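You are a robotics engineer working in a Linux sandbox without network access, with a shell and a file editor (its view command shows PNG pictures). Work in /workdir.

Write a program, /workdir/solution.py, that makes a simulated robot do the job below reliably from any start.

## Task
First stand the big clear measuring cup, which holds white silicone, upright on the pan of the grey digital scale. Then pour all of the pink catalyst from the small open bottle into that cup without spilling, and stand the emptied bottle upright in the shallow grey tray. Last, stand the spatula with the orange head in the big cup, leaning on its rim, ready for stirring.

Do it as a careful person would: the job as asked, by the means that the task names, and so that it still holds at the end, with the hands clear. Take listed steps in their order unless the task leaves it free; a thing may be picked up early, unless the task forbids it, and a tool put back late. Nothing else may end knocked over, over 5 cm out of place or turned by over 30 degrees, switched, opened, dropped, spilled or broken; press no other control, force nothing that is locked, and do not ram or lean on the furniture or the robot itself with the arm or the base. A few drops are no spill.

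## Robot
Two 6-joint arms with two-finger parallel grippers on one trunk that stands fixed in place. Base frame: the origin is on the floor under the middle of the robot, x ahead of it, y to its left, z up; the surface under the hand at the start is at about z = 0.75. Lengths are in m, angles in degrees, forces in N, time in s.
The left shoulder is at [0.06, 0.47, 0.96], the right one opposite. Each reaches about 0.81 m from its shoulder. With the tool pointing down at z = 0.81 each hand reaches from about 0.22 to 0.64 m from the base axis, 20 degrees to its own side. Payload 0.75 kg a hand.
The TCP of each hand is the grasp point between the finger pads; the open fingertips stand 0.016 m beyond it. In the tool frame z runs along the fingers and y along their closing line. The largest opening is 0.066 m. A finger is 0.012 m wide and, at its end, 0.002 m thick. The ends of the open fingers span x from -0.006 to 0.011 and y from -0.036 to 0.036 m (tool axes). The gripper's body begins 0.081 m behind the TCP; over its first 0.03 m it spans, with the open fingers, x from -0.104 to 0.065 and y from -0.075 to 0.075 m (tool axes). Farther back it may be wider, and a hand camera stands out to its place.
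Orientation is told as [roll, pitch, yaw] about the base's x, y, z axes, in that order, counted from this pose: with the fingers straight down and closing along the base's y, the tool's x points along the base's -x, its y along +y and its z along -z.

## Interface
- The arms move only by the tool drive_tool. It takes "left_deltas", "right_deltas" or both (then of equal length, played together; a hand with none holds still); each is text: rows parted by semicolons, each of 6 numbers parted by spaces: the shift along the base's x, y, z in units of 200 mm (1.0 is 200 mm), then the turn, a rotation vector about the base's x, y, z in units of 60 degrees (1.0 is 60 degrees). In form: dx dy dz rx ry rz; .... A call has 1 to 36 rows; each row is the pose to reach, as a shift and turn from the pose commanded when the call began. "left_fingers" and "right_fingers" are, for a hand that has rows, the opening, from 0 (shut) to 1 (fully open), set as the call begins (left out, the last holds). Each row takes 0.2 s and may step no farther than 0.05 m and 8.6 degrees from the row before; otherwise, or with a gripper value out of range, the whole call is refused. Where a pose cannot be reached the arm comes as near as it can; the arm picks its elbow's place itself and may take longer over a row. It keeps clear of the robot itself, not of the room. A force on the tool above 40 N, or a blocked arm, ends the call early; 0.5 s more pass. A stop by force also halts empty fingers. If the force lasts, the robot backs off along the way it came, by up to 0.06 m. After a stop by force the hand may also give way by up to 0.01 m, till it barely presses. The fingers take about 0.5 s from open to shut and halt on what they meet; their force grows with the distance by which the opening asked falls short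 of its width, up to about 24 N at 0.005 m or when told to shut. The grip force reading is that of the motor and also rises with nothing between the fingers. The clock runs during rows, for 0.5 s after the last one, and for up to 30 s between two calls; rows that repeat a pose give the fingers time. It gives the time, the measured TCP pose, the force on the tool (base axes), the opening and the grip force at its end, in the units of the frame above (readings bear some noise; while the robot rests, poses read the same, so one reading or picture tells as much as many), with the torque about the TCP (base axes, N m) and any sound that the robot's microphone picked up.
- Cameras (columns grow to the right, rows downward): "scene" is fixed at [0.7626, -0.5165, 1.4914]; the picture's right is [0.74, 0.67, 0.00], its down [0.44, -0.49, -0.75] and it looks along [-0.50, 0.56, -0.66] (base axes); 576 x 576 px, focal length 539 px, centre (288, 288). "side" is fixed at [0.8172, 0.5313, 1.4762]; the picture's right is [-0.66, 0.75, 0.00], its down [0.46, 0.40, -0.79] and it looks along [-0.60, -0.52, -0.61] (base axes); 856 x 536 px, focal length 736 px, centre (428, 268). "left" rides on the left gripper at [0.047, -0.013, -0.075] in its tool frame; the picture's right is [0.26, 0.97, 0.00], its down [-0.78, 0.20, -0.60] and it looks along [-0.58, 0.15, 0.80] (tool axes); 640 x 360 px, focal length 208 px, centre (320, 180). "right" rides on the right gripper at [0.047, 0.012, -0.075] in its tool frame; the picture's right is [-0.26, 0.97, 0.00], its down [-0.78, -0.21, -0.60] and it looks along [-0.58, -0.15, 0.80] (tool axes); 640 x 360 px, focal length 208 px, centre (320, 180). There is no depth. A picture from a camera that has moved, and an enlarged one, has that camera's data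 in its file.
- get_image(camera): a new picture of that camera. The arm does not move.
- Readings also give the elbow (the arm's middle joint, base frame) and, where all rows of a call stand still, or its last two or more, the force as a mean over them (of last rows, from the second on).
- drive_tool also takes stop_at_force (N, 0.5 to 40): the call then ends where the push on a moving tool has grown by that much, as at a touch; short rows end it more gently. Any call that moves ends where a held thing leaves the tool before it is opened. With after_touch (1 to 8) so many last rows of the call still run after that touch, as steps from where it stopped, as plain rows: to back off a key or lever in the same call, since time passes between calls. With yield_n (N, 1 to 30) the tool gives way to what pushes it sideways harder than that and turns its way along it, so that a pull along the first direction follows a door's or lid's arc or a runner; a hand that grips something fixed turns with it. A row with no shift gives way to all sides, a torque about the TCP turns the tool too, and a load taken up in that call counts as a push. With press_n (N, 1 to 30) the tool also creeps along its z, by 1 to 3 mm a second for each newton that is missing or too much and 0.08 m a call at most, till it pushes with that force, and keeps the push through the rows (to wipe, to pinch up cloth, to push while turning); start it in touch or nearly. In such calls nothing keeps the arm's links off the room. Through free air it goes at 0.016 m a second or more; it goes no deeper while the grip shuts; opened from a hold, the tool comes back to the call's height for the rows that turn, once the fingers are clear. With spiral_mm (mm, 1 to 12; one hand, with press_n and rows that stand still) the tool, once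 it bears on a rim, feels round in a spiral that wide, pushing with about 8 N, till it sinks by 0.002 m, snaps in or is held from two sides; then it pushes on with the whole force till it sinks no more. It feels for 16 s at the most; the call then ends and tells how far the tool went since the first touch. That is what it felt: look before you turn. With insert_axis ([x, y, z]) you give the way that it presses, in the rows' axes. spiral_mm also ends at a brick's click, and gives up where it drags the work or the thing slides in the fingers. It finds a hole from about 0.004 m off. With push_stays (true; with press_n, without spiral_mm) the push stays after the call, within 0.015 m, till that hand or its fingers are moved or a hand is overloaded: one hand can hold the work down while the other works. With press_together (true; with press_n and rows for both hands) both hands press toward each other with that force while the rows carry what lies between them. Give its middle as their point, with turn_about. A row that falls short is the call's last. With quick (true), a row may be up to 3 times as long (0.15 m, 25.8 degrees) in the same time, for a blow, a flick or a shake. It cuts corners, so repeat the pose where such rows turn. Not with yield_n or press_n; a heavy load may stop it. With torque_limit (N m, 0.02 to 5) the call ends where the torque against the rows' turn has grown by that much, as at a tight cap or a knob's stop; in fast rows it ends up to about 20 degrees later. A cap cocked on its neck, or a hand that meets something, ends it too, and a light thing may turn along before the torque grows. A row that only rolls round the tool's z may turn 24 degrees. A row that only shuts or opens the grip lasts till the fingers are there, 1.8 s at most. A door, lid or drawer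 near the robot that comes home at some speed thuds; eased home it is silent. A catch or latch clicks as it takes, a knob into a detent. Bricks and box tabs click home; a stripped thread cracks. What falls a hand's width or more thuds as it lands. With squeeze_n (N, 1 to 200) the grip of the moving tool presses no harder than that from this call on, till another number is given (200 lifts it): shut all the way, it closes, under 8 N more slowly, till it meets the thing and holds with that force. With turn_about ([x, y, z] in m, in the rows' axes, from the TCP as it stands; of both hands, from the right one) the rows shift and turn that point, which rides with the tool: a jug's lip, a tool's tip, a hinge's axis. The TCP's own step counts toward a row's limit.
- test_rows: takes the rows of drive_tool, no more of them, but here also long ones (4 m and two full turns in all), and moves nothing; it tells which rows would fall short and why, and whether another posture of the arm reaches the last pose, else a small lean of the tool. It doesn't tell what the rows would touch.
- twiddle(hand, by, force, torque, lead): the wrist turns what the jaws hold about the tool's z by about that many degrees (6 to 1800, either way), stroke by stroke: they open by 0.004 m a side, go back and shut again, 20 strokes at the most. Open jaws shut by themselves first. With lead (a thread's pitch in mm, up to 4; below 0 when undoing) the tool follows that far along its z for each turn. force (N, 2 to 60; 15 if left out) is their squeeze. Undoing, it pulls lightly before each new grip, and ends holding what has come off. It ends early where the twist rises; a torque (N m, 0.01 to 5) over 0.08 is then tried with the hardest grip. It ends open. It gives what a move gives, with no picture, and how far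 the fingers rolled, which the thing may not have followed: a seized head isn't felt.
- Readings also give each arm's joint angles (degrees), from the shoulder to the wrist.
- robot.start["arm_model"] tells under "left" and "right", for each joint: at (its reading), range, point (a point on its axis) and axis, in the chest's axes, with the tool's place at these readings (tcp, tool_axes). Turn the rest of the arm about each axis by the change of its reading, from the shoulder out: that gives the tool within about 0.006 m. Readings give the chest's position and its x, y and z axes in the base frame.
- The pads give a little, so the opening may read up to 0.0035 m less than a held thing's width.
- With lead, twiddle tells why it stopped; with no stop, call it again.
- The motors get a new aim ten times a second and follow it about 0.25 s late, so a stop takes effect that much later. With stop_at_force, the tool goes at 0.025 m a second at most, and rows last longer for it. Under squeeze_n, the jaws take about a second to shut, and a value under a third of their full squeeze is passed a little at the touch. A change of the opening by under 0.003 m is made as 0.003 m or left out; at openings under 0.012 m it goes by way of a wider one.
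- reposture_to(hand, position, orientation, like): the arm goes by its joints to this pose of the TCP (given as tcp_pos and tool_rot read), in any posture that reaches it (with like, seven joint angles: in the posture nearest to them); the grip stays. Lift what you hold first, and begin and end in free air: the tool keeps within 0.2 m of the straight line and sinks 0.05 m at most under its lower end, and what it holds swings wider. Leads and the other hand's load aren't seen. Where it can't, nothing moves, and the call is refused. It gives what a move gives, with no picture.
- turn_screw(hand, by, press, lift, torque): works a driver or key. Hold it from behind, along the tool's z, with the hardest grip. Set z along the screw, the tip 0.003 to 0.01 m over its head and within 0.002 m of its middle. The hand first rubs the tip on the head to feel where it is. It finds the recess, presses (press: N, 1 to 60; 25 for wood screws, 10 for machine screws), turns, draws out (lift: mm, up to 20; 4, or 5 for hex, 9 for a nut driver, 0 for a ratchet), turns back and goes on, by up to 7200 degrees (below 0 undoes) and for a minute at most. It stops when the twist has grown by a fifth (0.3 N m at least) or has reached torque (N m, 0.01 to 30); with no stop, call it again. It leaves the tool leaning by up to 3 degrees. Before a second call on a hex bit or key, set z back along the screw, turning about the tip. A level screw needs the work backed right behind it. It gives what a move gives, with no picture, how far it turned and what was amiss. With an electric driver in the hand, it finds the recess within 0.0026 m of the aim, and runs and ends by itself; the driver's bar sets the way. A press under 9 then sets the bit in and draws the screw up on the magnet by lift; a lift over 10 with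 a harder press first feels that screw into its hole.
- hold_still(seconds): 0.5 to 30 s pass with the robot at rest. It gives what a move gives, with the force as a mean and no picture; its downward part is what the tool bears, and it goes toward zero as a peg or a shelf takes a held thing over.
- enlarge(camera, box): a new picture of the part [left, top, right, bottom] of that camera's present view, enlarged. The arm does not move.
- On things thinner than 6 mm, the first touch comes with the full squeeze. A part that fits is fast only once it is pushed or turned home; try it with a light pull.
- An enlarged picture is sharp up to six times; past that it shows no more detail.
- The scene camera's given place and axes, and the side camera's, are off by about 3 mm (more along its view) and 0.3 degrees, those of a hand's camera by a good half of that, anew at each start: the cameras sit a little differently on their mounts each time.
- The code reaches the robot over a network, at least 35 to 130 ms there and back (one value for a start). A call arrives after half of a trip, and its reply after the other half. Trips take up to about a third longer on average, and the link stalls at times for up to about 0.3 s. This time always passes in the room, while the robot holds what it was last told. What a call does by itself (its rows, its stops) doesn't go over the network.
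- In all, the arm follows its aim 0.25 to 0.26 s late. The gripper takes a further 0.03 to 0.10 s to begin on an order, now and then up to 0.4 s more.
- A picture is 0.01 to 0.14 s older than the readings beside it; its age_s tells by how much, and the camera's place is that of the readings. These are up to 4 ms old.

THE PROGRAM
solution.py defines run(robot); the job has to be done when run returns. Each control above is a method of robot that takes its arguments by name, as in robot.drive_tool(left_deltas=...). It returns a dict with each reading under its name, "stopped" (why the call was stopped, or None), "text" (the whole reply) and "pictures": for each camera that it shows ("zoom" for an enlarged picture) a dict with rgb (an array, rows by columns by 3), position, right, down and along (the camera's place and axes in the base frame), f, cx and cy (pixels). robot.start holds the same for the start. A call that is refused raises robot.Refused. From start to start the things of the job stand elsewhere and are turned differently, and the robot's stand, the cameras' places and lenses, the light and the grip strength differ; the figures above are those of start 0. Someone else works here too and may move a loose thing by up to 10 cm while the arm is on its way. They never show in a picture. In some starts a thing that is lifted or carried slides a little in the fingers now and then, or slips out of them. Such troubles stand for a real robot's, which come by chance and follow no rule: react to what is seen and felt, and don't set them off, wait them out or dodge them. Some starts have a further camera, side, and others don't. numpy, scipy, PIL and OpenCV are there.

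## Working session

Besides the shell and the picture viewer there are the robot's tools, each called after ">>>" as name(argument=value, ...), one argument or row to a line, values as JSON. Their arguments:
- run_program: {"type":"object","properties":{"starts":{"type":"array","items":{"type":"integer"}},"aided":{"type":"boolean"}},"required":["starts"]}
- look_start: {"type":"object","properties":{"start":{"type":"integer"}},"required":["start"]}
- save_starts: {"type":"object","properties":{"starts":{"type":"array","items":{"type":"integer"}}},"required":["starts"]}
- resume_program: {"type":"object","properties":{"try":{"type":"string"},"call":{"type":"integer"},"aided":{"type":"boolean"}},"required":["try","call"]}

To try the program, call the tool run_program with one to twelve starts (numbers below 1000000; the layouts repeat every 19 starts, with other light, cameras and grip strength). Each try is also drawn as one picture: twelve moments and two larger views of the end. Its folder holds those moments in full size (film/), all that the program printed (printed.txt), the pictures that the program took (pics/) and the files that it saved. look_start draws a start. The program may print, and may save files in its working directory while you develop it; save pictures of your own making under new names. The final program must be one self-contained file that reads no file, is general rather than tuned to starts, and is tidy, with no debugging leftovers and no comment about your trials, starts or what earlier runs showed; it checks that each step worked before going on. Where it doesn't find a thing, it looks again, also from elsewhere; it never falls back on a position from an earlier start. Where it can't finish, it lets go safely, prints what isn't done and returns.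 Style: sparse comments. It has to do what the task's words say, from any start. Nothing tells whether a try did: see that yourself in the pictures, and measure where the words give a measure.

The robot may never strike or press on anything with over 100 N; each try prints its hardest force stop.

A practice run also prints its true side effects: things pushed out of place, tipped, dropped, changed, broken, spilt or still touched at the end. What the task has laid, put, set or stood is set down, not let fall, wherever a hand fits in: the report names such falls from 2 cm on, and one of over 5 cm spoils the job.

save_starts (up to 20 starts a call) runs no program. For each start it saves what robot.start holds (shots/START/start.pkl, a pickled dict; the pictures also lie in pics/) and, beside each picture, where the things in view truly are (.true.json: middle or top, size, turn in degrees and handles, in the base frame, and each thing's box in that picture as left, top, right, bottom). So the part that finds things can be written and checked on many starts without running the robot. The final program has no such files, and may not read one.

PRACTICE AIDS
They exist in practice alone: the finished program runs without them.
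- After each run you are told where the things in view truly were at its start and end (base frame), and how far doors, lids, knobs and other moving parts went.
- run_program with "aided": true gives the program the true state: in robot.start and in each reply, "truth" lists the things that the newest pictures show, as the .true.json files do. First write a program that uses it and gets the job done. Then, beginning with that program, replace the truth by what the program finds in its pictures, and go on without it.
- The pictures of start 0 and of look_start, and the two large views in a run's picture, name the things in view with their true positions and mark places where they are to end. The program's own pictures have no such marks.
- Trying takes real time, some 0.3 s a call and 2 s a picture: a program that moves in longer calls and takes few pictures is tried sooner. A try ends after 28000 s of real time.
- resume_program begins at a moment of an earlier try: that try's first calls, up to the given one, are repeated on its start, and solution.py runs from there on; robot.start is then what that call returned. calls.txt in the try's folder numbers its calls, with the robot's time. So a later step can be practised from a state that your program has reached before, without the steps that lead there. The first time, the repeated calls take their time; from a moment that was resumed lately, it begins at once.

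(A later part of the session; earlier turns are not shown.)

>>> resume_program(
  try="045_start129",
  call=239,
  aided=true,
)

```text
start 129: the program ran to its end; ended at 491 s after 109 calls; force stops 0; side effects: none; picture: runs/047_start129/film.png
truly, at the start (base frame, m): big measuring cup middle [0.432, 0.336, 0.811], turned -102.0 degrees; scale pan top [0.442, 0.05, 0.775], turned -88.0 degrees; catalyst bottle middle [0.471, -0.156, 0.804], turned -107.0 degrees; drying tray middle [0.286, -0.163, 0.761], turned -91.0 degrees; mixing spatula middle [0.481, -0.298, 0.754], turned 8.0 degrees; scale power key middle [0.351, 0.097, 0.772], slid to -0.0 (shut 0.0, open 0.002); scale tare key middle [0.351, 0.003, 0.772], slid to -0.0 (shut 0.0, open 0.002); digital scale middle [0.42, 0.05, 0.762], turned -90.0 degrees
truly, at the end (base frame, m): big measuring cup middle [0.448, 0.045, 0.836], turned -127.0 degrees; catalyst bottle middle [0.299, -0.163, 0.808], turned -86.0 degrees; drying tray middle [0.287, -0.16, 0.761], turned -91.0 degrees; mixing spatula middle [0.473, 0.056, 0.875], turned -163.0 degrees; hot glue stick middle [0.33, -0.625, 0.755], turned -15.0 degrees; hot glue stick middle [0.32, -0.655, 0.755], turned -2.0 degrees; used stick with cured rubber on it middle [0.45, -0.65, 0.751], turned -78.0 degrees; silicone can cap middle [0.66, -0.286, 0.92], turned -82.0 degrees; small measuring cup middle [0.63, -0.475, 0.788], turned -70.0 degrees; can of silicone middle [0.665, -0.318, 0.843], turned -82.0 degrees; notebook middle [0.365, 0.735, 0.756], turned 7.0 degrees
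truly, parts that move: scale power key slides from 0 (shut) to 2 (open) mm: -0 at the start, -0 to -0 on the way, -0 at the end; scale tare key slides from 0 (shut) to 2 (open) mm: -0 at the start, -0 to -0 on the way, -0 at the end; top steel cabinet drawer slides from 0 (shut) to 315 (open) mm: 0 at the start, 0 to 0 on the way, 0 at the end
t 489.6 real 275 pics 26 done 1 ['342.5 spatula does not sit in the grip as it shou']
```

```bash
cd /workdir; cat build.sh; ls; ls runs | tail -20; wc -l src/*.py
```

```text
cd /workdir
cat src/a_head.py src/b_vision.py src/c_arm.py src/d_job.py > solution.py
[ "$1" = final ] || cat src/z_debug.py >> solution.py
[ "$1" = noside ] && echo "_NO_SIDE = True" >> solution.py
python -c "import ast;ast.parse(open('solution.py').read())"; wc -l solution.py
build.sh
cstat.py
data.py
endviews.py
lastlog.sh
my
pics
runs
seq.sh
shots
show.py
show_truth.py
slips.py
solution.py
src
src_013
src_016
src_018
src_035
src_036
src_039
src_042
src_044
src_045
start0
t_block.py
t_bottle.py
t_cal.py
t_cal2.py
t_close.py
t_cross.py
t_cup.py
t_empty.py
t_global.py
t_hand.py
t_mem.py
t_near.py
t_pan.py
t_pivot.py
t_rel.py
t_rows.py
t_single.py
t_spat.py
t_spat2.py
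t_touch.py
t_tray.py
t_unwrap.py
t_wrist.py
t_zfit.py
t_zoom.py
tr.sh
util.py
vt.py
042_start81
043_start107
044_start114
044_start115
044_start116
044_start117
044_start118
044_start119
044_start120
044_start121
045_start122
045_start123
045_start124
045_start125
045_start126
045_start127
045_start128
045_start129
046_start129
047_start129
   53 src/a_head.py
  370 src/b_vision.py
  284 src/c_arm.py
  406 src/d_job.py
   27 src/e1.py
   27 src/e2.py
   27 src/e3.py
   29 src/e4.py
   16 src/e5.py
   21 src/e6.py
   14 src/e7.py
   20 src/e8.py
   85 src/m0.py
   79 src/z_debug.py
 1458 total
```

```bash
cd /workdir; cat src/a_head.py src/b_vision.py
```

```text
"""Cup onto the scale, catalyst into the cup, bottle into the tray, spatula into the cup."""
from collections import namedtuple
from copy import copy
from functools import partial
from itertools import groupby

import cv2
import numpy as np
from scipy import ndimage
from scipy.spatial.transform import Rotation

X, Y, Z = np.eye(3)
FINGERS_DOWN = np.diag([-1.0, 1.0, -1.0])
FINGERTIP, WRIST = 0.016, 0.2
TABLE, WHOLE_TABLE = 0.75, ((0.18, 0.71), (-0.6, 0.6))

CUP_HEIGHT, CUP_RIM, CUP_FOOT, SILICONE = 0.122, 0.0475, 0.037, 0.046
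BOTTLE_HEIGHT, BOTTLE_RADIUS, MOUTH_RADIUS = 0.108, 0.0225, 0.009
PAN_HEIGHT, PAN_HALF = 0.025, 0.068
TRAY_LENGTH, TRAY_WIDTH, TRAY_HEIGHT, TRAY_FLOOR = 0.18, 0.11, 0.022, 0.003
SPATULA_LENGTH, HEAD_LENGTH = 0.22, 0.08

Pose = namedtuple("Pose", "p R")


class Mishap(Exception):
    """Something went wrong that another attempt may put right."""


def turn(axis, degrees):
    return Rotation.from_rotvec(np.radians(degrees) * np.asarray(axis, float)).as_matrix()


def unit(v):
    return v / np.linalg.norm(v)


def flat(v):
    return np.array([v[0], v[1], 0.0])


def apart(a, b):
    return np.hypot(a[0] - b[0], a[1] - b[1])


def bearing(v):
    return np.degrees(np.arctan2(v[1], v[0]))


def wrap(degrees):
    return (degrees + 180) % 360 - 180


# ---------------------------------------------------------------- shapes

PINK, ORANGE, TEAL, CREAM, SLATE, TINTED, RIDGE, GROOVE, HIDDEN = range(9)


class Sketch:
    """Edges and colour probes of a thing, in its own frame (origin under its middle)."""

    def __init__(self):
        self.edges, self.probes = [], []

    def curve(self, points, weight, one_sided=False):
        """A one-sided curve is seen only from the right of the way it runs."""
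        points = np.asarray(points, float)
        steps = np.diff(points, axis=0)
        steps /= np.linalg.norm(steps, axis=1, keepdims=True)
        share = np.full(len(steps), weight / len(steps))
        self.edges.append(np.c_[(points[1:] + points[:-1]) / 2, steps, share, one_sided * np.cross(steps, Z)])

    def line(self, start, end, weight, count=8):
        self.curve(np.linspace(start, end, count + 1), weight)

    def arc(self, radius, z, weight, half=180, count=48):
        self.curve(ring(radius, z, np.linspace(-half, half, count + 1)), weight)

    def colour(self, layer, points, weight):
        points = np.asarray(points, float)
        self.probes.append(np.c_[points, np.tile([layer, weight / len(points)], (len(points), 1))])

    def done(self):
        self.edges = np.vstack(self.edges).astype(np.float32)
        self.probes = np.vstack(self.probes).astype(np.float32)
        return self


def ring(radius, z, degrees=np.arange(0, 360, 45)):
    a = np.radians(degrees)
    return np.c_[radius * np.cos(a), radius * np.sin(a), np.full(len(a), z)]


def rectangle(length, width, corner, z):
    points = []
    for k, (sx, sy) in enumerate([(1, 1), (-1, 1), (-1, -1), (1, -1)]):
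        middle = [sx * (length / 2 - corner), sy * (width / 2 - corner), 0]
        points += list(middle + ring(corner, z, 90 * k + np.array([0, 30, 60, 90])))
    points = np.array(points + points[:1])
    along = np.r_[0, np.cumsum(np.linalg.norm(np.diff(points, axis=0), axis=1))]
    return np.array([np.interp(np.linspace(0, along[-1], 65), along, c) for c in points.T]).T


def patch(xs, ys, z):
    return [(x, y, z) for x in xs for y in ys]


def cup_radius(z):
    return CUP_FOOT + 0.0085 * z / CUP_HEIGHT


def outline_angle(radius, distance):
    return np.degrees(np.arccos(min(radius / max(distance, 1e-6), 1)))


def cup_sketch(distance, mixed=False):
    """Round things are sketched as seen from their +x side, this far from their axis."""
    s = Sketch()
    s.arc(CUP_RIM, CUP_HEIGHT - 0.0015, 0.6 if mixed else 0.45)
    if distance > 0.15:
        half = outline_angle(CUP_FOOT, distance)
        s.arc(CUP_FOOT, 0, 0.13, half - 10, 14)
        for side in (-half, half):
            s.line(*(ring(cup_radius(z), z, [side])[0] for z in (0.005, 0.1)), 0.06)
    layer, level = (PINK, SILICONE + 0.012) if mixed else (CREAM, SILICONE)
    if not mixed:
        s.arc(cup_radius(level) - 0.0005, level, 0.3, count=36)
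    s.colour(layer, np.r_[ring(0.012, level), ring(0.028, level)], 0.3)
    s.colour(layer, ring(0.06, level, [60, 90, 120, -60, -90, -120]), -0.3)
    if mixed:
        s.colour(layer, ring(0.036, level, np.arange(0, 360, 20)), 0.15)
        s.colour(layer, ring(0.046, level, np.arange(80, 281, 20)), -0.15)
    return s.done()


def bottle_sketch(distance, filled=True):
    s = Sketch()
    half = outline_angle(BOTTLE_RADIUS, distance)
    s.arc(BOTTLE_RADIUS - 0.0015, 0.001, 0.2, half - 10, 16)
    for z in (0.01, 0.045, 0.054):
        s.arc(BOTTLE_RADIUS, z, 0.1, half - 10, 16)
    for z in (0.01, 0.054):
        s.curve(ring(BOTTLE_RADIUS, z, np.linspace(half + 20, 340 - half, 17)), 0.02 if filled else 0.1)
    s.colour(TEAL, ring(BOTTLE_RADIUS, 0.0495, np.linspace(10 - half, half - 10, 9)), 0.15)
    s.arc(0.0125, 0.0925, 0.2, count=20)
    s.colour(GROOVE, ring(0.0113, 0.0925, np.arange(0, 360, 15)), 0.3)
    s.colour(GROOVE, np.r_[ring(0.0113, 0.086), ring(0.0113, 0.099)], -0.2)
    for side in (-half, half):
        s.line(*(ring(BOTTLE_RADIUS, z, [side])[0] for z in (0.004, 0.07)), 0.225, 14)
        s.line(*(ring(MOUTH_RADIUS, z, [side])[0] for z in (0.095, 0.107)), 0.05, 4)
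    liquid = np.vstack([ring(0.019, z, [-50, 0, 50]) for z in (0.005, 0.02, 0.035)] + [ring(0.012, 0.05)])
    s.colour(PINK, liquid, 0.5 * filled)
    s.colour(PINK, patch([0], [-0.036, 0.036], 0.05) + patch([0], [-0.036, 0.036], 0.02)
             + patch([0.032], [-0.012, 0.012], 0), -0.5 * filled)
    return s.done()


def scale_sketch(_):
    """The origin is under the middle of the pan; the keys lie toward -x."""
    s = Sketch()
    s.curve(rectangle(0.137, 0.14, 0.02, PAN_HEIGHT), 0.6)
    s.curve(rectangle(0.185, 0.145, 0.022, 0.02) - 0.022 * X, 0.3)
    for y in (-0.047, 0.047):
        s.curve(ring(0.008, 0.022, np.linspace(0, 360, 9)) + [-0.091, y, 0], 0.05)
    s.colour(SLATE, patch([-0.055, 0, 0.055], [-0.055, 0, 0.055], PAN_HEIGHT), 0.5)
    s.colour(SLATE, patch([-0.09, 0.11], [-0.02, 0.02], 0.02) + patch([0], [-0.11, 0.11], 0.02), -0.5)
    return s.done()


def tray_sketch(_):
    s = Sketch()
    rim = rectangle(TRAY_LENGTH - 0.002, TRAY_WIDTH - 0.002, 0.008, TRAY_HEIGHT)
    s.curve(rim, 0.7)
    s.curve(rectangle(TRAY_LENGTH, TRAY_WIDTH, 0.009, 0), 0.5, one_sided=True)
    s.curve(rectangle(TRAY_LENGTH - 0.005, TRAY_WIDTH - 0.005, 0.007, TRAY_FLOOR)[::-1], 0.3, one_sided=True)
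    s.colour(RIDGE, rim[1:], 0.5)
    s.colour(TINTED, patch([-0.06, 0, 0.06], [-0.025, 0.025], TRAY_FLOOR), -0.5)
    return s.done()


def spatula_sketch(_):
    """The head lies toward +x."""
    s = Sketch()
    tip, neck, z = SPATULA_LENGTH / 2, SPATULA_LENGTH / 2 - HEAD_LENGTH, 0.005
    for side in (-1, 1):
        s.line([-tip, side * 0.0075, z], [neck, side * 0.0075, z], 0.22, 16)
        s.line([neck, side * 0.007, z], [neck + 0.02, side * 0.017, z], 0.06, 3)
        s.line([neck + 0.02, side * 0.017, z], [tip, side * 0.017, z], 0.12, 8)
    s.line([tip, -0.013, z], [tip, 0.013, z], 0.12, 5)
    s.line([-tip, -0.005, z], [-tip, 0.005, z], 0.04, 2)
    s.line([neck, -0.005, z], [neck, 0.005, z], 0.04, 2)
    s.colour(ORANGE, patch(np.linspace(neck + 0.02, tip - 0.006, 5), [-0.009, 0.009], z), 0.5)
    s.colour(TEAL, patch(np.linspace(0.006 - tip, neck - 0.006, 10), [0], z), 0.5)
    return s.done()


Thing = namedtuple("Thing", "name sketch turns size height enough")
CUP = Thing("cup", cup_sketch, 0, 0.09, CUP_HEIGHT, 0.42)
MIXTURE = Thing("cup with catalyst", partial(cup_sketch, mixed=True), 0, 0.09, CUP_HEIGHT, 0.42)
BOTTLE = Thing("bottle", bottle_sketch, 0, 0.075, BOTTLE_HEIGHT, 0.68)
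BARE_BOTTLE = Thing("empty bottle", partial(bottle_sketch, filled=False), 0, 0.075, BOTTLE_HEIGHT, 0.55)
SCALE = Thing("scale", scale_sketch, 360, 0.15, PAN_HEIGHT, 0.8)
COVERED_SCALE = SCALE._replace(enough=0.33)
TRAY = Thing("tray", tray_sketch, 180, 0.125, TRAY_HEIGHT, 0.65)
SPATULA = Thing("spatula", spatula_sketch, 360, 0.135, 0.008, 1.2)


# ---------------------------------------------------------------- pictures

def ramp(x, low, high):
    return np.clip((x - low) / (high - low), 0, 1)


class View:
    """A picture turned into maps of edge direction and colour, with its camera."""

    def __init__(self, picture):
        self.eye = np.array(picture["position"], float)
        self.axes = np.array([picture[k] for k in ("right", "down", "along")], float)
        self.f, self.centre = picture["f"], np.array([picture["cx"], picture["cy"]])
        self.rgb = np.asarray(picture["rgb"])
        self.size = np.array(self.rgb.shape[1::-1])
        lab = cv2.GaussianBlur(self.white_balanced_lab(), (0, 0), 0.7)
        self.colours = self.colour_maps(lab)
        self.edges = self.edge_maps(lab) * (1 - self.colours[..., HIDDEN, None])
        self.blurred = {}

    def white_balanced_lab(self):
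        rgb = self.rgb.astype(np.float32) / 255
        top, low = rgb.max(2), rgb.min(2)
        pale = (top - low < 0.2 * top) & (top < 0.99) & (top > 0.35)
        if pale.sum() > 100:
            pale &= top >= np.percentile(top[pale], 40)
            rgb = np.clip(0.8 * rgb / np.median(rgb[pale], axis=0), 0, 1)
        return cv2.cvtColor(rgb.astype(np.float32), cv2.COLOR_RGB2Lab)

    @staticmethod
    def colour_maps(lab):
        light, a, b = np.moveaxis(lab, 2, 0)
        chroma, hue = np.hypot(a, b), np.degrees(np.arctan2(b, a))

        def near(middle, width):
            return ramp(np.abs(wrap(hue - middle)), width + 8, width)

        dark = ((light < 36) & (chroma < 8)).astype(np.uint8)
        dark = cv2.morphologyEx(dark, cv2.MORPH_OPEN, np.ones((7, 7), np.uint8))
        ridge = cv2.morphologyEx(light, cv2.MORPH_TOPHAT, np.ones((7, 7), np.uint8))
        groove = cv2.morphologyEx(light, cv2.MORPH_BLACKHAT, np.ones((13, 13), np.uint8))
        return np.dstack([
            near(30, 11) * ramp(chroma, 6, 16),
            near(57, 7) * ramp(chroma, 22, 34),
            near(-150, 14) * ramp(chroma, 4, 10),
            near(92, 30) * ramp(b, 1.5, 5) * ramp(chroma, 16, 12) * ramp(light, 55, 65),
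            near(-98, 22) * ramp(chroma, 2.5, 5) * ramp(chroma, 16, 12) * ramp(light, 76, 68),
            ramp(chroma, 5, 9),
            ramp(ridge, 1.5, 6),
            ramp(groove, 6, 22) * ramp(chroma, 16, 10),
            cv2.dilate(dark, np.ones((7, 7), np.uint8)),
        ]).astype(np.float32)

    @staticmethod
    def edge_maps(lab):
        """Twice the edge's direction as a vector, whose length saturates above the grain."""
        gx = cv2.Sobel(lab, cv2.CV_32F, 1, 0, scale=0.125)
        gy = cv2.Sobel(lab, cv2.CV_32F, 0, 1, scale=0.125)
        xx, yy, xy = (gx * gx).sum(2), (gy * gy).sum(2), (gx * gy).sum(2)
        grain = max(5 * np.percentile(xx + yy, 35), 0.3)
        return np.dstack([xx - yy, 2 * xy]) / (xx + yy + grain)[..., None]

    def project(self, points):
        q = (points - self.eye) @ self.axes.T
        return self.centre + self.f * q[..., :2] / np.maximum(q[..., 2:], 1e-3)

    def pixels(self, metres, point):
        return metres * self.f / max((point - self.eye) @ self.axes[2], 0.03)

    def sample(self, blur, points):
        """Edge and colour maps at points given in the camera's axes."""
        blur = round(2 ** (round(2 * np.log2(max(blur, 0.7))) / 2), 1)
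        if blur not in self.blurred:
            self.blurred[blur] = cv2.GaussianBlur(np.dstack([self.edges, self.colours]), (0, 0), blur)
        depth = np.maximum(points[..., 2], 1e-3)
        u, v = (np.float32(self.centre[k] - 0.5 + self.f * points[..., k] / depth) for k in (0, 1))
        return cv2.remap(self.blurred[blur], u, v, cv2.INTER_LINEAR)

    def match(self, thing, ps, Rs, blur, sketch):
        """How well the thing fits the picture in each of these poses."""
        if not thing.turns:
            local = np.einsum("kji,kj->ki", Rs, self.eye - ps)
            Rs = Rs @ Rotation.from_euler("z", np.arctan2(local[:, 1:2], local[:, :1])).as_matrix()
        M = np.float32(self.axes @ Rs).transpose(0, 2, 1)
        origin = np.float32((ps - self.eye) @ self.axes.T)[:, None]
        points, along = sketch.edges[:, :3] @ M + origin, sketch.edges[:, 3:6] @ M
        du, dv = (along[..., k] * points[..., 2] - points[..., k] * along[..., 2] for k in (0, 1))
        maps = self.sample(blur, points)
        fit = (maps[..., 0] * (dv * dv - du * du) - maps[..., 1] * 2 * du * dv) / (du * du + dv * dv + 1e-12)
        if sketch.edges[:, 7:].any():
            fit *= ((sketch.edges[:, 7:] @ M) * points).sum(2) <= 0
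        maps = self.sample(blur, sketch.probes[:, :3] @ M + origin)
        colours = maps[:, np.arange(len(sketch.probes)), 2 + sketch.probes[:, 3].astype(int)]
        return fit @ sketch.edges[:, 6] * max(blur / 2, 1) ** 0.5 + colours @ sketch.probes[:, 4]

    def sketch(self, thing, pose):
        return thing.sketch(np.linalg.norm((pose.R.T @ (self.eye - pose.p))[:2]))

    def share_seen(self, thing, pose):
        edges = self.sketch(thing, pose).edges
        uv = self.project(pose.p + edges[:, :3] @ pose.R.T).astype(int)
        inside = np.all((uv >= 0) & (uv < self.size), axis=1)
        clear = 1 - self.colours[uv[inside, 1], uv[inside, 0], HIDDEN]
        return clear @ edges[inside, 6] / edges[:, 6].sum()

    def search(self, thing, floor, area=WHOLE_TABLE, keep=3):
        """The likeliest poses of the thing in an area of the table."""
        step = 0.012 if thing.turns else 0.006
        xs, ys = np.meshgrid(*(np.arange(low, high, step) for low, high in area))
        ps = np.c_[xs.ravel(), ys.ravel(), floor(thing, xs.ravel(), ys.ravel())]
        middle = self.eye + self.axes[2] * (TABLE - self.eye[2]) / self.axes[2, 2]
        sketch, blur = thing.sketch(0.5), self.pixels(0.45 * step, middle)
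        turns = [turn(Z, yaw) for yaw in np.arange(0, max(thing.turns, 1), 10)]
        scores = np.array([self.match(thing, ps, np.tile(R, (len(ps), 1, 1)), blur, sketch) for R in turns])
        best = scores.max(0).reshape(xs.shape)
        peaks = np.flatnonzero(best == ndimage.maximum_filter(best, int(0.05 / step)))
        peaks = peaks[np.argsort(-best.ravel()[peaks])[:keep]]
        return [Pose(ps[k], turns[scores[:, k].argmax()]) for k in peaks]

    def fit(self, thing, guess, shift, twist, pivot=None, tries=300):
        """The best pose near the guess, and its score.

        shift (m) and twist (degrees) say how far off it may be along and about each base axis.
        """
        rng = np.random.default_rng(0)
        spread = np.r_[np.ones(3) * shift, np.radians(np.ones(3) * twist)]
        pivot = guess.p if pivot is None else pivot
        sketch = self.sketch(thing, guess)
        middle = guess.p + guess.R[:, 2] * thing.height / 2
        reach = spread[:3].max() + spread[3:].max() * max(np.linalg.norm(middle - pivot), 0.05)
        finest = np.clip(self.pixels(0.0006, middle), 1, 2)

        def poses(samples):
            turns = Rotation.from_rotvec(samples[:, 3:] * spread[3:]).as_matrix()
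            return pivot + turns @ (guess.p - pivot) + samples[:, :3] * spread[:3], turns @ guess.R

        def scores(samples, blur):
            return self.match(thing, *poses(samples), blur, sketch) - 0.015 * (samples ** 2).sum(1)

        def narrow_down(coarsest, first):
            mean, root = np.zeros(6), np.eye(6)
            for k, blur in enumerate([*np.geomspace(coarsest, finest, 11), finest, finest, finest]):
                samples = mean + rng.standard_normal((tries if k else first, 6)) @ root.T
                elite = samples[np.argsort(-scores(samples, blur))[:tries // 10]]
                mean = elite.mean(0)
                root = np.linalg.cholesky(1.2 * np.cov(elite.T) + 0.15 * root @ root.T + 1e-7 * np.eye(6))
            return mean

        results = np.array([narrow_down(np.clip(self.pixels(share * reach, middle), 1.5, limit), count * tries)
                            for share, limit, count in ((0.4, 11, 4), (0.2, 6, 8), (0.1, 3, 16))])
        ps, Rs = poses(results[[scores(results, finest).argmax()]])
        pose = Pose(ps[0], Rs[0])
        return pose, self.match(thing, ps, Rs, finest, sketch)[0] / max(self.share_seen(thing, pose), 0.65)

    def fit_on_table(self, thing, guess):
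        return self.fit(thing, guess, [0.014, 0.014, 0], [0, 0, 5 if thing.turns else 0], tries=120)

    def share_of(self, layer, points):
        """The share of each row of points that has this colour."""
        return self.sample(1, (points - self.eye) @ self.axes.T)[..., 2 + layer].mean(1)


def take_view(robot, camera):
    return View(robot.get_image(camera=camera)["pictures"][camera])


class RoomCameras:
    def __init__(self, robot):
        self.robot = robot
        self.views = {name: View(picture) for name, picture in robot.start["pictures"].items()
                      if name in ("scene", "side")}

    def close_up(self, name, middle, size):
        view = self.views[name]
        half = min(view.pixels(size + 0.015, middle), view.size.min() / 2)
        u, v = np.clip(view.project(middle), half, view.size - half)
        box = [int(u - half), int(v - half), int(u + half), int(v + half)]
        return View(self.robot.enlarge(camera=name, box=box)["pictures"]["zoom"])

    def close_fit(self, name, thing, guess):
        return self.close_up(name, guess.p + Z * thing.height / 2, thing.size).fit_on_table(thing, guess)

    def still_see(self, thing, pose):
        fits = (self.close_fit(name, thing, pose) for name in self.views)
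        return any(score > 1.2 * thing.enough and apart(now.p, pose.p) < 0.015 for now, score in fits)

    def find(self, thing, floor, area=WHOLE_TABLE):
        """Ranks the likely places in the whole pictures, then checks the best ones enlarged."""
        self.views = {name: take_view(self.robot, name) for name in self.views}
        views, ranked = self.views.values(), []
        for guess in [guess for view in views for guess in view.search(thing, floor, area)]:
            if all(apart(guess.p, pose.p) > 0.015 for _, pose in ranked):
                fits = sorted((view.fit_on_table(thing, guess) for view in views), key=lambda fit: -fit[1])
                ranked.append((fits[0][1] + 0.5 * sum(score for _, score in fits[1:]), fits[0][0]))
        for view in views:
            view.blurred.clear()
        for _, guess in sorted(ranked, key=lambda entry: -entry[0])[:2]:
            fits = [self.close_fit(name, thing, guess)
                    for name, view in self.views.items() if view.share_seen(thing, guess) > 0.35]
            poses = [pose for pose, score in sorted(fits, key=lambda fit: -fit[1]) if score > thing.enough]
            if poses:
                return Pose(np.mean([pose.p for pose in poses if apart(pose.p, poses[0].p) < 0.025], 0), poses[0].R)
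        return None

    def comb(self, thing, floor):
        """Searches the table piece by piece in enlarged pictures."""
        for name in self.views:
            for middle in np.array(patch([0.32, 0.55], [-0.1, 0.15, -0.35, 0.4], TABLE + thing.height / 2)):
                view = self.close_up(name, middle, 0.17)
                for guess in view.search(thing, floor):
                    if view.fit_on_table(thing, guess)[1] > 0.8 * thing.enough:
                        pose, score = self.close_fit(name, thing, guess)
                        if score > thing.enough:
                            return pose
        return None
```

```bash
cd /workdir; cat src/c_arm.py
```

```text
# ---------------------------------------------------------------- arms

UP, STEEPER = np.eye(5)[2:4]
ROLL_LIMIT, LEAN_LIMIT = 174, 80


def stance(p, pitch, roll):
    """The tool stays in the arm's upright plane: pitch 90 points down, roll turns about the fingers."""
    return np.r_[p, pitch, roll]


def slide(grip, later):
    """How far the part of a thing that was between the pads has moved."""
    return np.linalg.norm(later.p - later.R @ grip.R.T @ grip.p)


class Hand:
    """Where a hand truly is: its readings, corrected by what its camera sees of known things."""

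    def __init__(self, robot, side):
        self.robot, self.side = robot, side
        self.shoulder = np.add(robot.start["chest position"], robot.start["arm_model"][side]["point"][1])
        # Errors of the six joints, of the arm's place in the room and of the camera's place on the hand.
        self.errors = np.zeros(12)
        self.doubt = np.diag(np.r_[np.radians([1, 1, 1, 3, 2.5, 3.5]), [0.003] * 3, [0.002] * 3] ** 2)
        self.read(robot.start)

    def heading(self, p):
        return bearing(p[:3] - self.shoulder)

    def outward(self, p):
        return unit(flat(p[:3] - self.shoulder))

    def leftward(self, p):
        return np.cross(Z, self.outward(p))

    def read(self, reply):
        p = np.array(reply[self.side + "_tcp_pos"], float)
        R = Rotation.from_euler("xyz", reply[self.side + "_tool_rot"], degrees=True).as_matrix() @ FINGERS_DOWN
        self.reading = Pose(p, R)
        self.width = reply[self.side + "_gripper_width"]
        self.upward_force = reply[self.side + "_contact_force"][2]
        self.joints = [float(q) for q in reply[self.side + "_joint angles"]]
        across, wrist = self.leftward(p), p - WRIST * R[:, 2]
        axes = np.array([Z, across, across, turn(across, -self.joints[5]) @ R[:, 2], across, R[:, 2]])
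        pivots = np.array([self.shoulder, self.shoulder, reply[self.side + "_elbow"], wrist, wrist, wrist])
        self.effects = np.block([[np.cross(axes, p - pivots).T, np.eye(3), R], [axes.T, np.zeros((3, 6))]])
        self.reckon()

    def reckon(self):
        error = self.effects[:, :9] @ self.errors[:9]
        self.p, self.R = self.reading.p + error[:3], Rotation.from_rotvec(error[3:]).as_matrix() @ self.reading.R

    def aim(self, view):
        """The hand camera's view, seen from its corrected place."""
        change, view = self.R @ self.reading.R.T, copy(view)
        view.eye = self.p + change @ (view.eye - self.reading.p) + self.R @ self.errors[9:]
        view.axes = view.axes @ change.T
        return view

    def learn(self, thing, seen, known, trusted):
        """A Kalman step from a thing that stands upright at a known place."""
        middle = seen.p + seen.R[:, 2] * thing.height / 2
        miss = np.r_[known.p + Z * thing.height / 2 - middle, np.cross(seen.R[:, 2], Z)[:2],
                     np.radians(wrap(bearing(known.R[:, 0]) - bearing(seen.R[:, 0])))]
        effects = self.effects + np.r_[np.cross(self.effects[3:].T, middle - self.p).T, np.zeros((3, 12))]
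        expected = effects @ self.doubt @ effects.T
        noise = np.r_[0.003, 0.003, 0.003, np.radians([1.5, 1.5, 1.5 if thing.turns else 1e3])] ** 2
        if not trusted or (miss ** 2 / (np.diag(expected) + noise))[[0, 1, 5]].sum() > 12:
            noise[[0, 1, 5]] = 1e3
        gain = self.doubt @ effects.T @ np.linalg.inv(expected + np.diag(noise))
        self.errors += gain @ miss
        self.doubt -= gain @ effects @ self.doubt
        self.reckon()

    def fit(self, view, thing, guess):
        variance = np.diag(self.effects @ self.doubt @ self.effects.T)
        shift = np.sqrt(variance[:3] + np.array([0.008, 0.008, 0.003]) ** 2)
        pose, score = self.aim(view).fit(thing, guess, shift, np.degrees(np.sqrt(variance[3:])) + 0.5, pivot=self.p)
        return pose if score > thing.enough else None

    def sight(self, thing, guess, learn=False, trusted=True, view=None):
        """The standing thing near the guess, or None."""
        view = view or take_view(self.robot, self.side)
        pose = self.fit(view, thing, guess)
        if pose and learn:
            self.learn(thing, pose, guess, trusted)
            pose = self.fit(view, thing, Pose(flat(pose.p + guess.p) / 2 + guess.p[2] * Z, guess.R))
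        if pose is None:
            return None
        return Pose(pose.p + (pose.R[:, 2] - Z) * thing.height * 0.7, turn(Z, bearing(pose.R[:, 0])))

    def own_view(self):
        """The hand camera's view in the tool's axes."""
        view = self.aim(take_view(self.robot, self.side))
        view.eye, view.axes = self.R.T @ (view.eye - self.p), view.axes @ self.R
        return view

    def held(self, thing, grip):
        """The present pose of a held thing in the tool's axes, or None if it does not show near the earlier one."""
        along_fingers = 0.0005 if thing is SPATULA else 0.01
        pose, score = self.own_view().fit(thing, grip, [0.012, 0.002, along_fingers], [2, 7, 2], pivot=np.zeros(3))
        return pose if score > thing.enough else None


class Arm(Hand):
    """The joints are soft, so what is commanded is the wanted stance plus an offset that is learnt on the way."""

    def __init__(self, robot, side):
        super().__init__(robot, side)
        self.inward = -np.sign(self.shoulder[1])
        self.links = np.linalg.norm(np.diff(robot.start["arm_model"][side]["point"][1::2], axis=0), axis=1)
        self.lose_track()

    def at(self, radius, heading, z):
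        return flat(self.shoulder) + turn(Z, heading) @ X * radius + z * Z

    def frame(self, s):
        return turn(Z, self.heading(s)) @ turn(Y, s[3] - 90) @ FINGERS_DOWN @ turn(Z, s[4])

    def bringing(self, point, place, pitch, roll):
        """The stance that brings a point given in the tool's axes to this place."""
        s = stance(place, pitch, roll)
        for _ in range(6):
            s[:3] = place - self.frame(s) @ point
        return s

    def lose_track(self):
        """After a stop the commanded pose is known only roughly, until the next swing."""
        p, R = self.reading
        pitch = np.degrees(np.arctan2(-R[2, 2], R[:, 2] @ self.outward(p)))
        rolled = self.frame(stance(p, pitch, 0)).T @ R
        self.command = stance(p, pitch, np.clip(bearing(rolled[:, 0]), -ROLL_LIMIT, ROLL_LIMIT))
        self.wanted = np.r_[self.p, self.command[3:]]
        self.offset = self.command - self.wanted

    def call(self, control, **arguments):
        try:
            reply = control(**arguments)
        except self.robot.Refused as refusal:
            self.wanted = self.command - self.offset
            raise Mishap(f"the {self.side} arm refused a move: {refusal}")
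        self.read(reply)
        if reply["stopped"] or "out of reach" in reply["text"]:
            self.lose_track()
            raise Mishap(reply["stopped"] or f"the {self.side} hand fell short")

    def send(self, commands, **options):
        for first in range(0, len(commands), 36):
            part, back = commands[first:first + 36], self.frame(self.command).T
            rows = [np.r_[(s[:3] - self.command[:3]) / 0.2,
                          Rotation.from_matrix(self.frame(s) @ back).as_rotvec(degrees=True) / 60] for s in part]
            text = "; ".join(" ".join(f"{value:.6f}" for value in row) for row in rows)
            self.call(self.robot.drive_tool, **{self.side + "_deltas": text}, **options)
            self.command = part[-1]

    def posture(self, s):
        """The share of its reach that the arm needs for a stance, the upper arm's lean and the wrist's bend."""
        out = apart(s, self.shoulder) - WRIST * np.cos(np.radians(s[3]))
        up = s[2] - self.shoulder[2] + WRIST * np.sin(np.radians(s[3]))
        span, lean = np.hypot(out, up), bearing([up, out])
        cosines = (span ** 2 + self.links ** 2 - self.links[::-1] ** 2) / (2 * span * self.links)
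        upper, fore = np.degrees(np.arccos(np.minimum(cosines, 1)))
        return span / self.links.sum(), lean - upper, s[3] + 90 - lean - fore

    def suits(self, s):
        """A nearly straight elbow makes friction read as a large force, so it is kept for the table's level."""
        stretch, lean, bend = self.posture(s)
        return stretch < np.interp(s[2], [0.8, 0.9], [0.99, 0.96]) and lean < LEAN_LIMIT and abs(bend) > 3

    def bent_down(self, s):
        return self.posture(s)[2] > 0

    def feasible(self, s):
        """Keeps a command off the robot's own deck, and changes its pitch as little as the arm needs."""
        nearest = np.interp(s[2], [0.815, 0.865, 0.9], [0.255 + 0.03 * np.cos(np.radians(s[3])), 0.2, 0])
        s = np.r_[max(s[0], nearest), s[1:4], np.clip(s[4], -ROLL_LIMIT, ROLL_LIMIT)]
        options = (s + change * STEEPER for change in sorted(np.arange(-25, 8, 0.5), key=abs))
        return next(filter(self.suits, options), s)

    def want(self, s):
        """Takes the stance as the wanted one, and returns the command for it."""
        command = self.feasible(s + self.offset)
        self.wanted = stance(s[:3], command[3] - self.offset[3], s[4])
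        return command

    def send_by_joints(self, command):
        angles = Rotation.from_matrix(self.frame(command) @ FINGERS_DOWN.T).as_euler("xyz", degrees=True)
        self.call(self.robot.reposture_to, hand=self.side, position=command[:3].tolist(), orientation=angles.tolist(),
                  like=[*self.joints[:4], 0.0, 0.0, float(command[4] * self.inward)])
        self.command = command

    def swing(self, s):
        self.send_by_joints(self.want(s))

    def go(self, s, pace=1.0):
        """Moves smoothly, on a path that is straight in radius, heading and height."""
        a, b = (np.r_[apart(c, self.shoulder), self.heading(c), c[2:]] for c in (self.command, self.want(s)))
        length = np.linalg.norm([b[0] - a[0], b[2] - a[2], np.radians(b[1] - a[1]) * max(a[0], b[0])])
        turning = abs(b[1] - a[1]) + np.linalg.norm(b[3:] - a[3:])
        shares = np.linspace(0, 1, int(max(length / 0.025, turning / 4) / pace) + 3)[1:]
        path = a + np.outer(shares ** 2 * (3 - 2 * shares), b - a)
        commands = [self.feasible(stance(self.at(*c[:3]), *c[3:])) for c in path]
        for bent_down, part in groupby(commands, self.bent_down):
            # Rows can stall where the wrist passes through straight.
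            if bent_down != self.bent_down(self.command):
                self.send_by_joints(next(part))
            self.send(list(part))

    def shortfall(self):
        twist = Rotation.from_matrix(self.frame(self.wanted) @ self.R.T).as_rotvec(degrees=True)
        level = self.R[:, 2] * [1, 1, 0.1]
        return np.r_[self.wanted[:3] - self.p, twist @ self.leftward(self.p), twist @ level / (self.R[:, 2] @ level)]

    def correct(self, gain=1.0):
        limit = np.array([0.04, 0.04, 0.05, 10, 12])
        self.offset = np.clip(self.offset + gain * self.shortfall(), 0.02 * UP - limit, 0.02 * UP + limit)

    def settle(self, s, pace=1.0, within=0.003):
        if not np.allclose(s, self.wanted):
            self.go(s, pace)
        for _ in range(3):
            if np.all(np.abs(self.shortfall()) < within * np.array([1, 1, 1, 600, 600])):
                return
            self.correct()
            self.go(s, pace)

    def touch_down(self, s, margin=0.014, relief=0.0):
        """Comes down in short steps until the hand is borne, eases off, and tells how far above the stance it is."""
        if self.p[2] > s[2] + margin + 0.012:
            self.go(s + (margin + 0.008) * UP, 0.5)
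            self.offset[2] -= max(self.p[2] - self.wanted[2], 0)
        self.go(s + min(margin, self.p[2] - s[2]) * UP, 0.5)
        free_lag, free_force = 0.005, 8.0
        while self.p[2] > s[2] - 0.02:
            height = self.p[2]
            self.go(self.wanted - 0.002 * UP)
            lag = self.p[2] - self.command[2]
            if lag > free_lag + 0.005 and height - self.p[2] < 0.001 or self.upward_force > free_force + 7:
                self.go(self.wanted + (max(lag - free_lag, 0.001) + relief) * UP)
                break
            if height - self.p[2] > 0.0012:
                free_lag, free_force = lag, np.clip(self.upward_force, 6, 12)
        return self.p[2] - s[2]

    def rise(self, z, pace=1.0):
        if self.wanted[2] < z:
            self.settle(self.wanted + (z - self.wanted[2]) * UP, pace, within=0.015)

    def overhead(self, s):
        radius = np.clip(apart(s, self.shoulder), 0.22, 0.46 + 0.2 * np.cos(np.radians(s[3])))
        return stance(self.at(radius, self.heading(s), max(1.06, s[2])), *s[3:])

    def withdraw(self):
        self.rise(0.91)
        self.settle(self.overhead(self.wanted), within=0.05)

    def travel(self, s, within=0.008):
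        """Goes up, across above all that stands on the table, and down."""
        self.withdraw()
        self.offset = 0.003 * UP
        self.swing(self.overhead(s))
        self.correct()
        self.settle(s, within=within)

    def park(self):
        home = stance(self.at(0.24, 10 * self.inward, 1.08), 90, 0)
        if not np.allclose(home, self.wanted):
            self.travel(home, 0.05)

    def fingers(self, opening):
        self.send([self.command] * 4, **{self.side + "_fingers": opening})

    def look_around(self, thing, floor):
        for radius, heading in ((0.25, 35), (0.25, 0), (0.3, 60), (0.45, 45), (0.45, 10)):
            self.travel(stance(self.at(radius, heading * self.inward, 1.08), 90, 0), 0.05)
            view = take_view(self.robot, self.side)
            for guess in self.aim(view).search(thing, floor):
                pose = self.sight(thing, guess, learn=True, trusted=False, view=view)
                if pose:
                    return Pose(flat(pose.p) + guess.p[2] * Z, pose.R)
        return None
```

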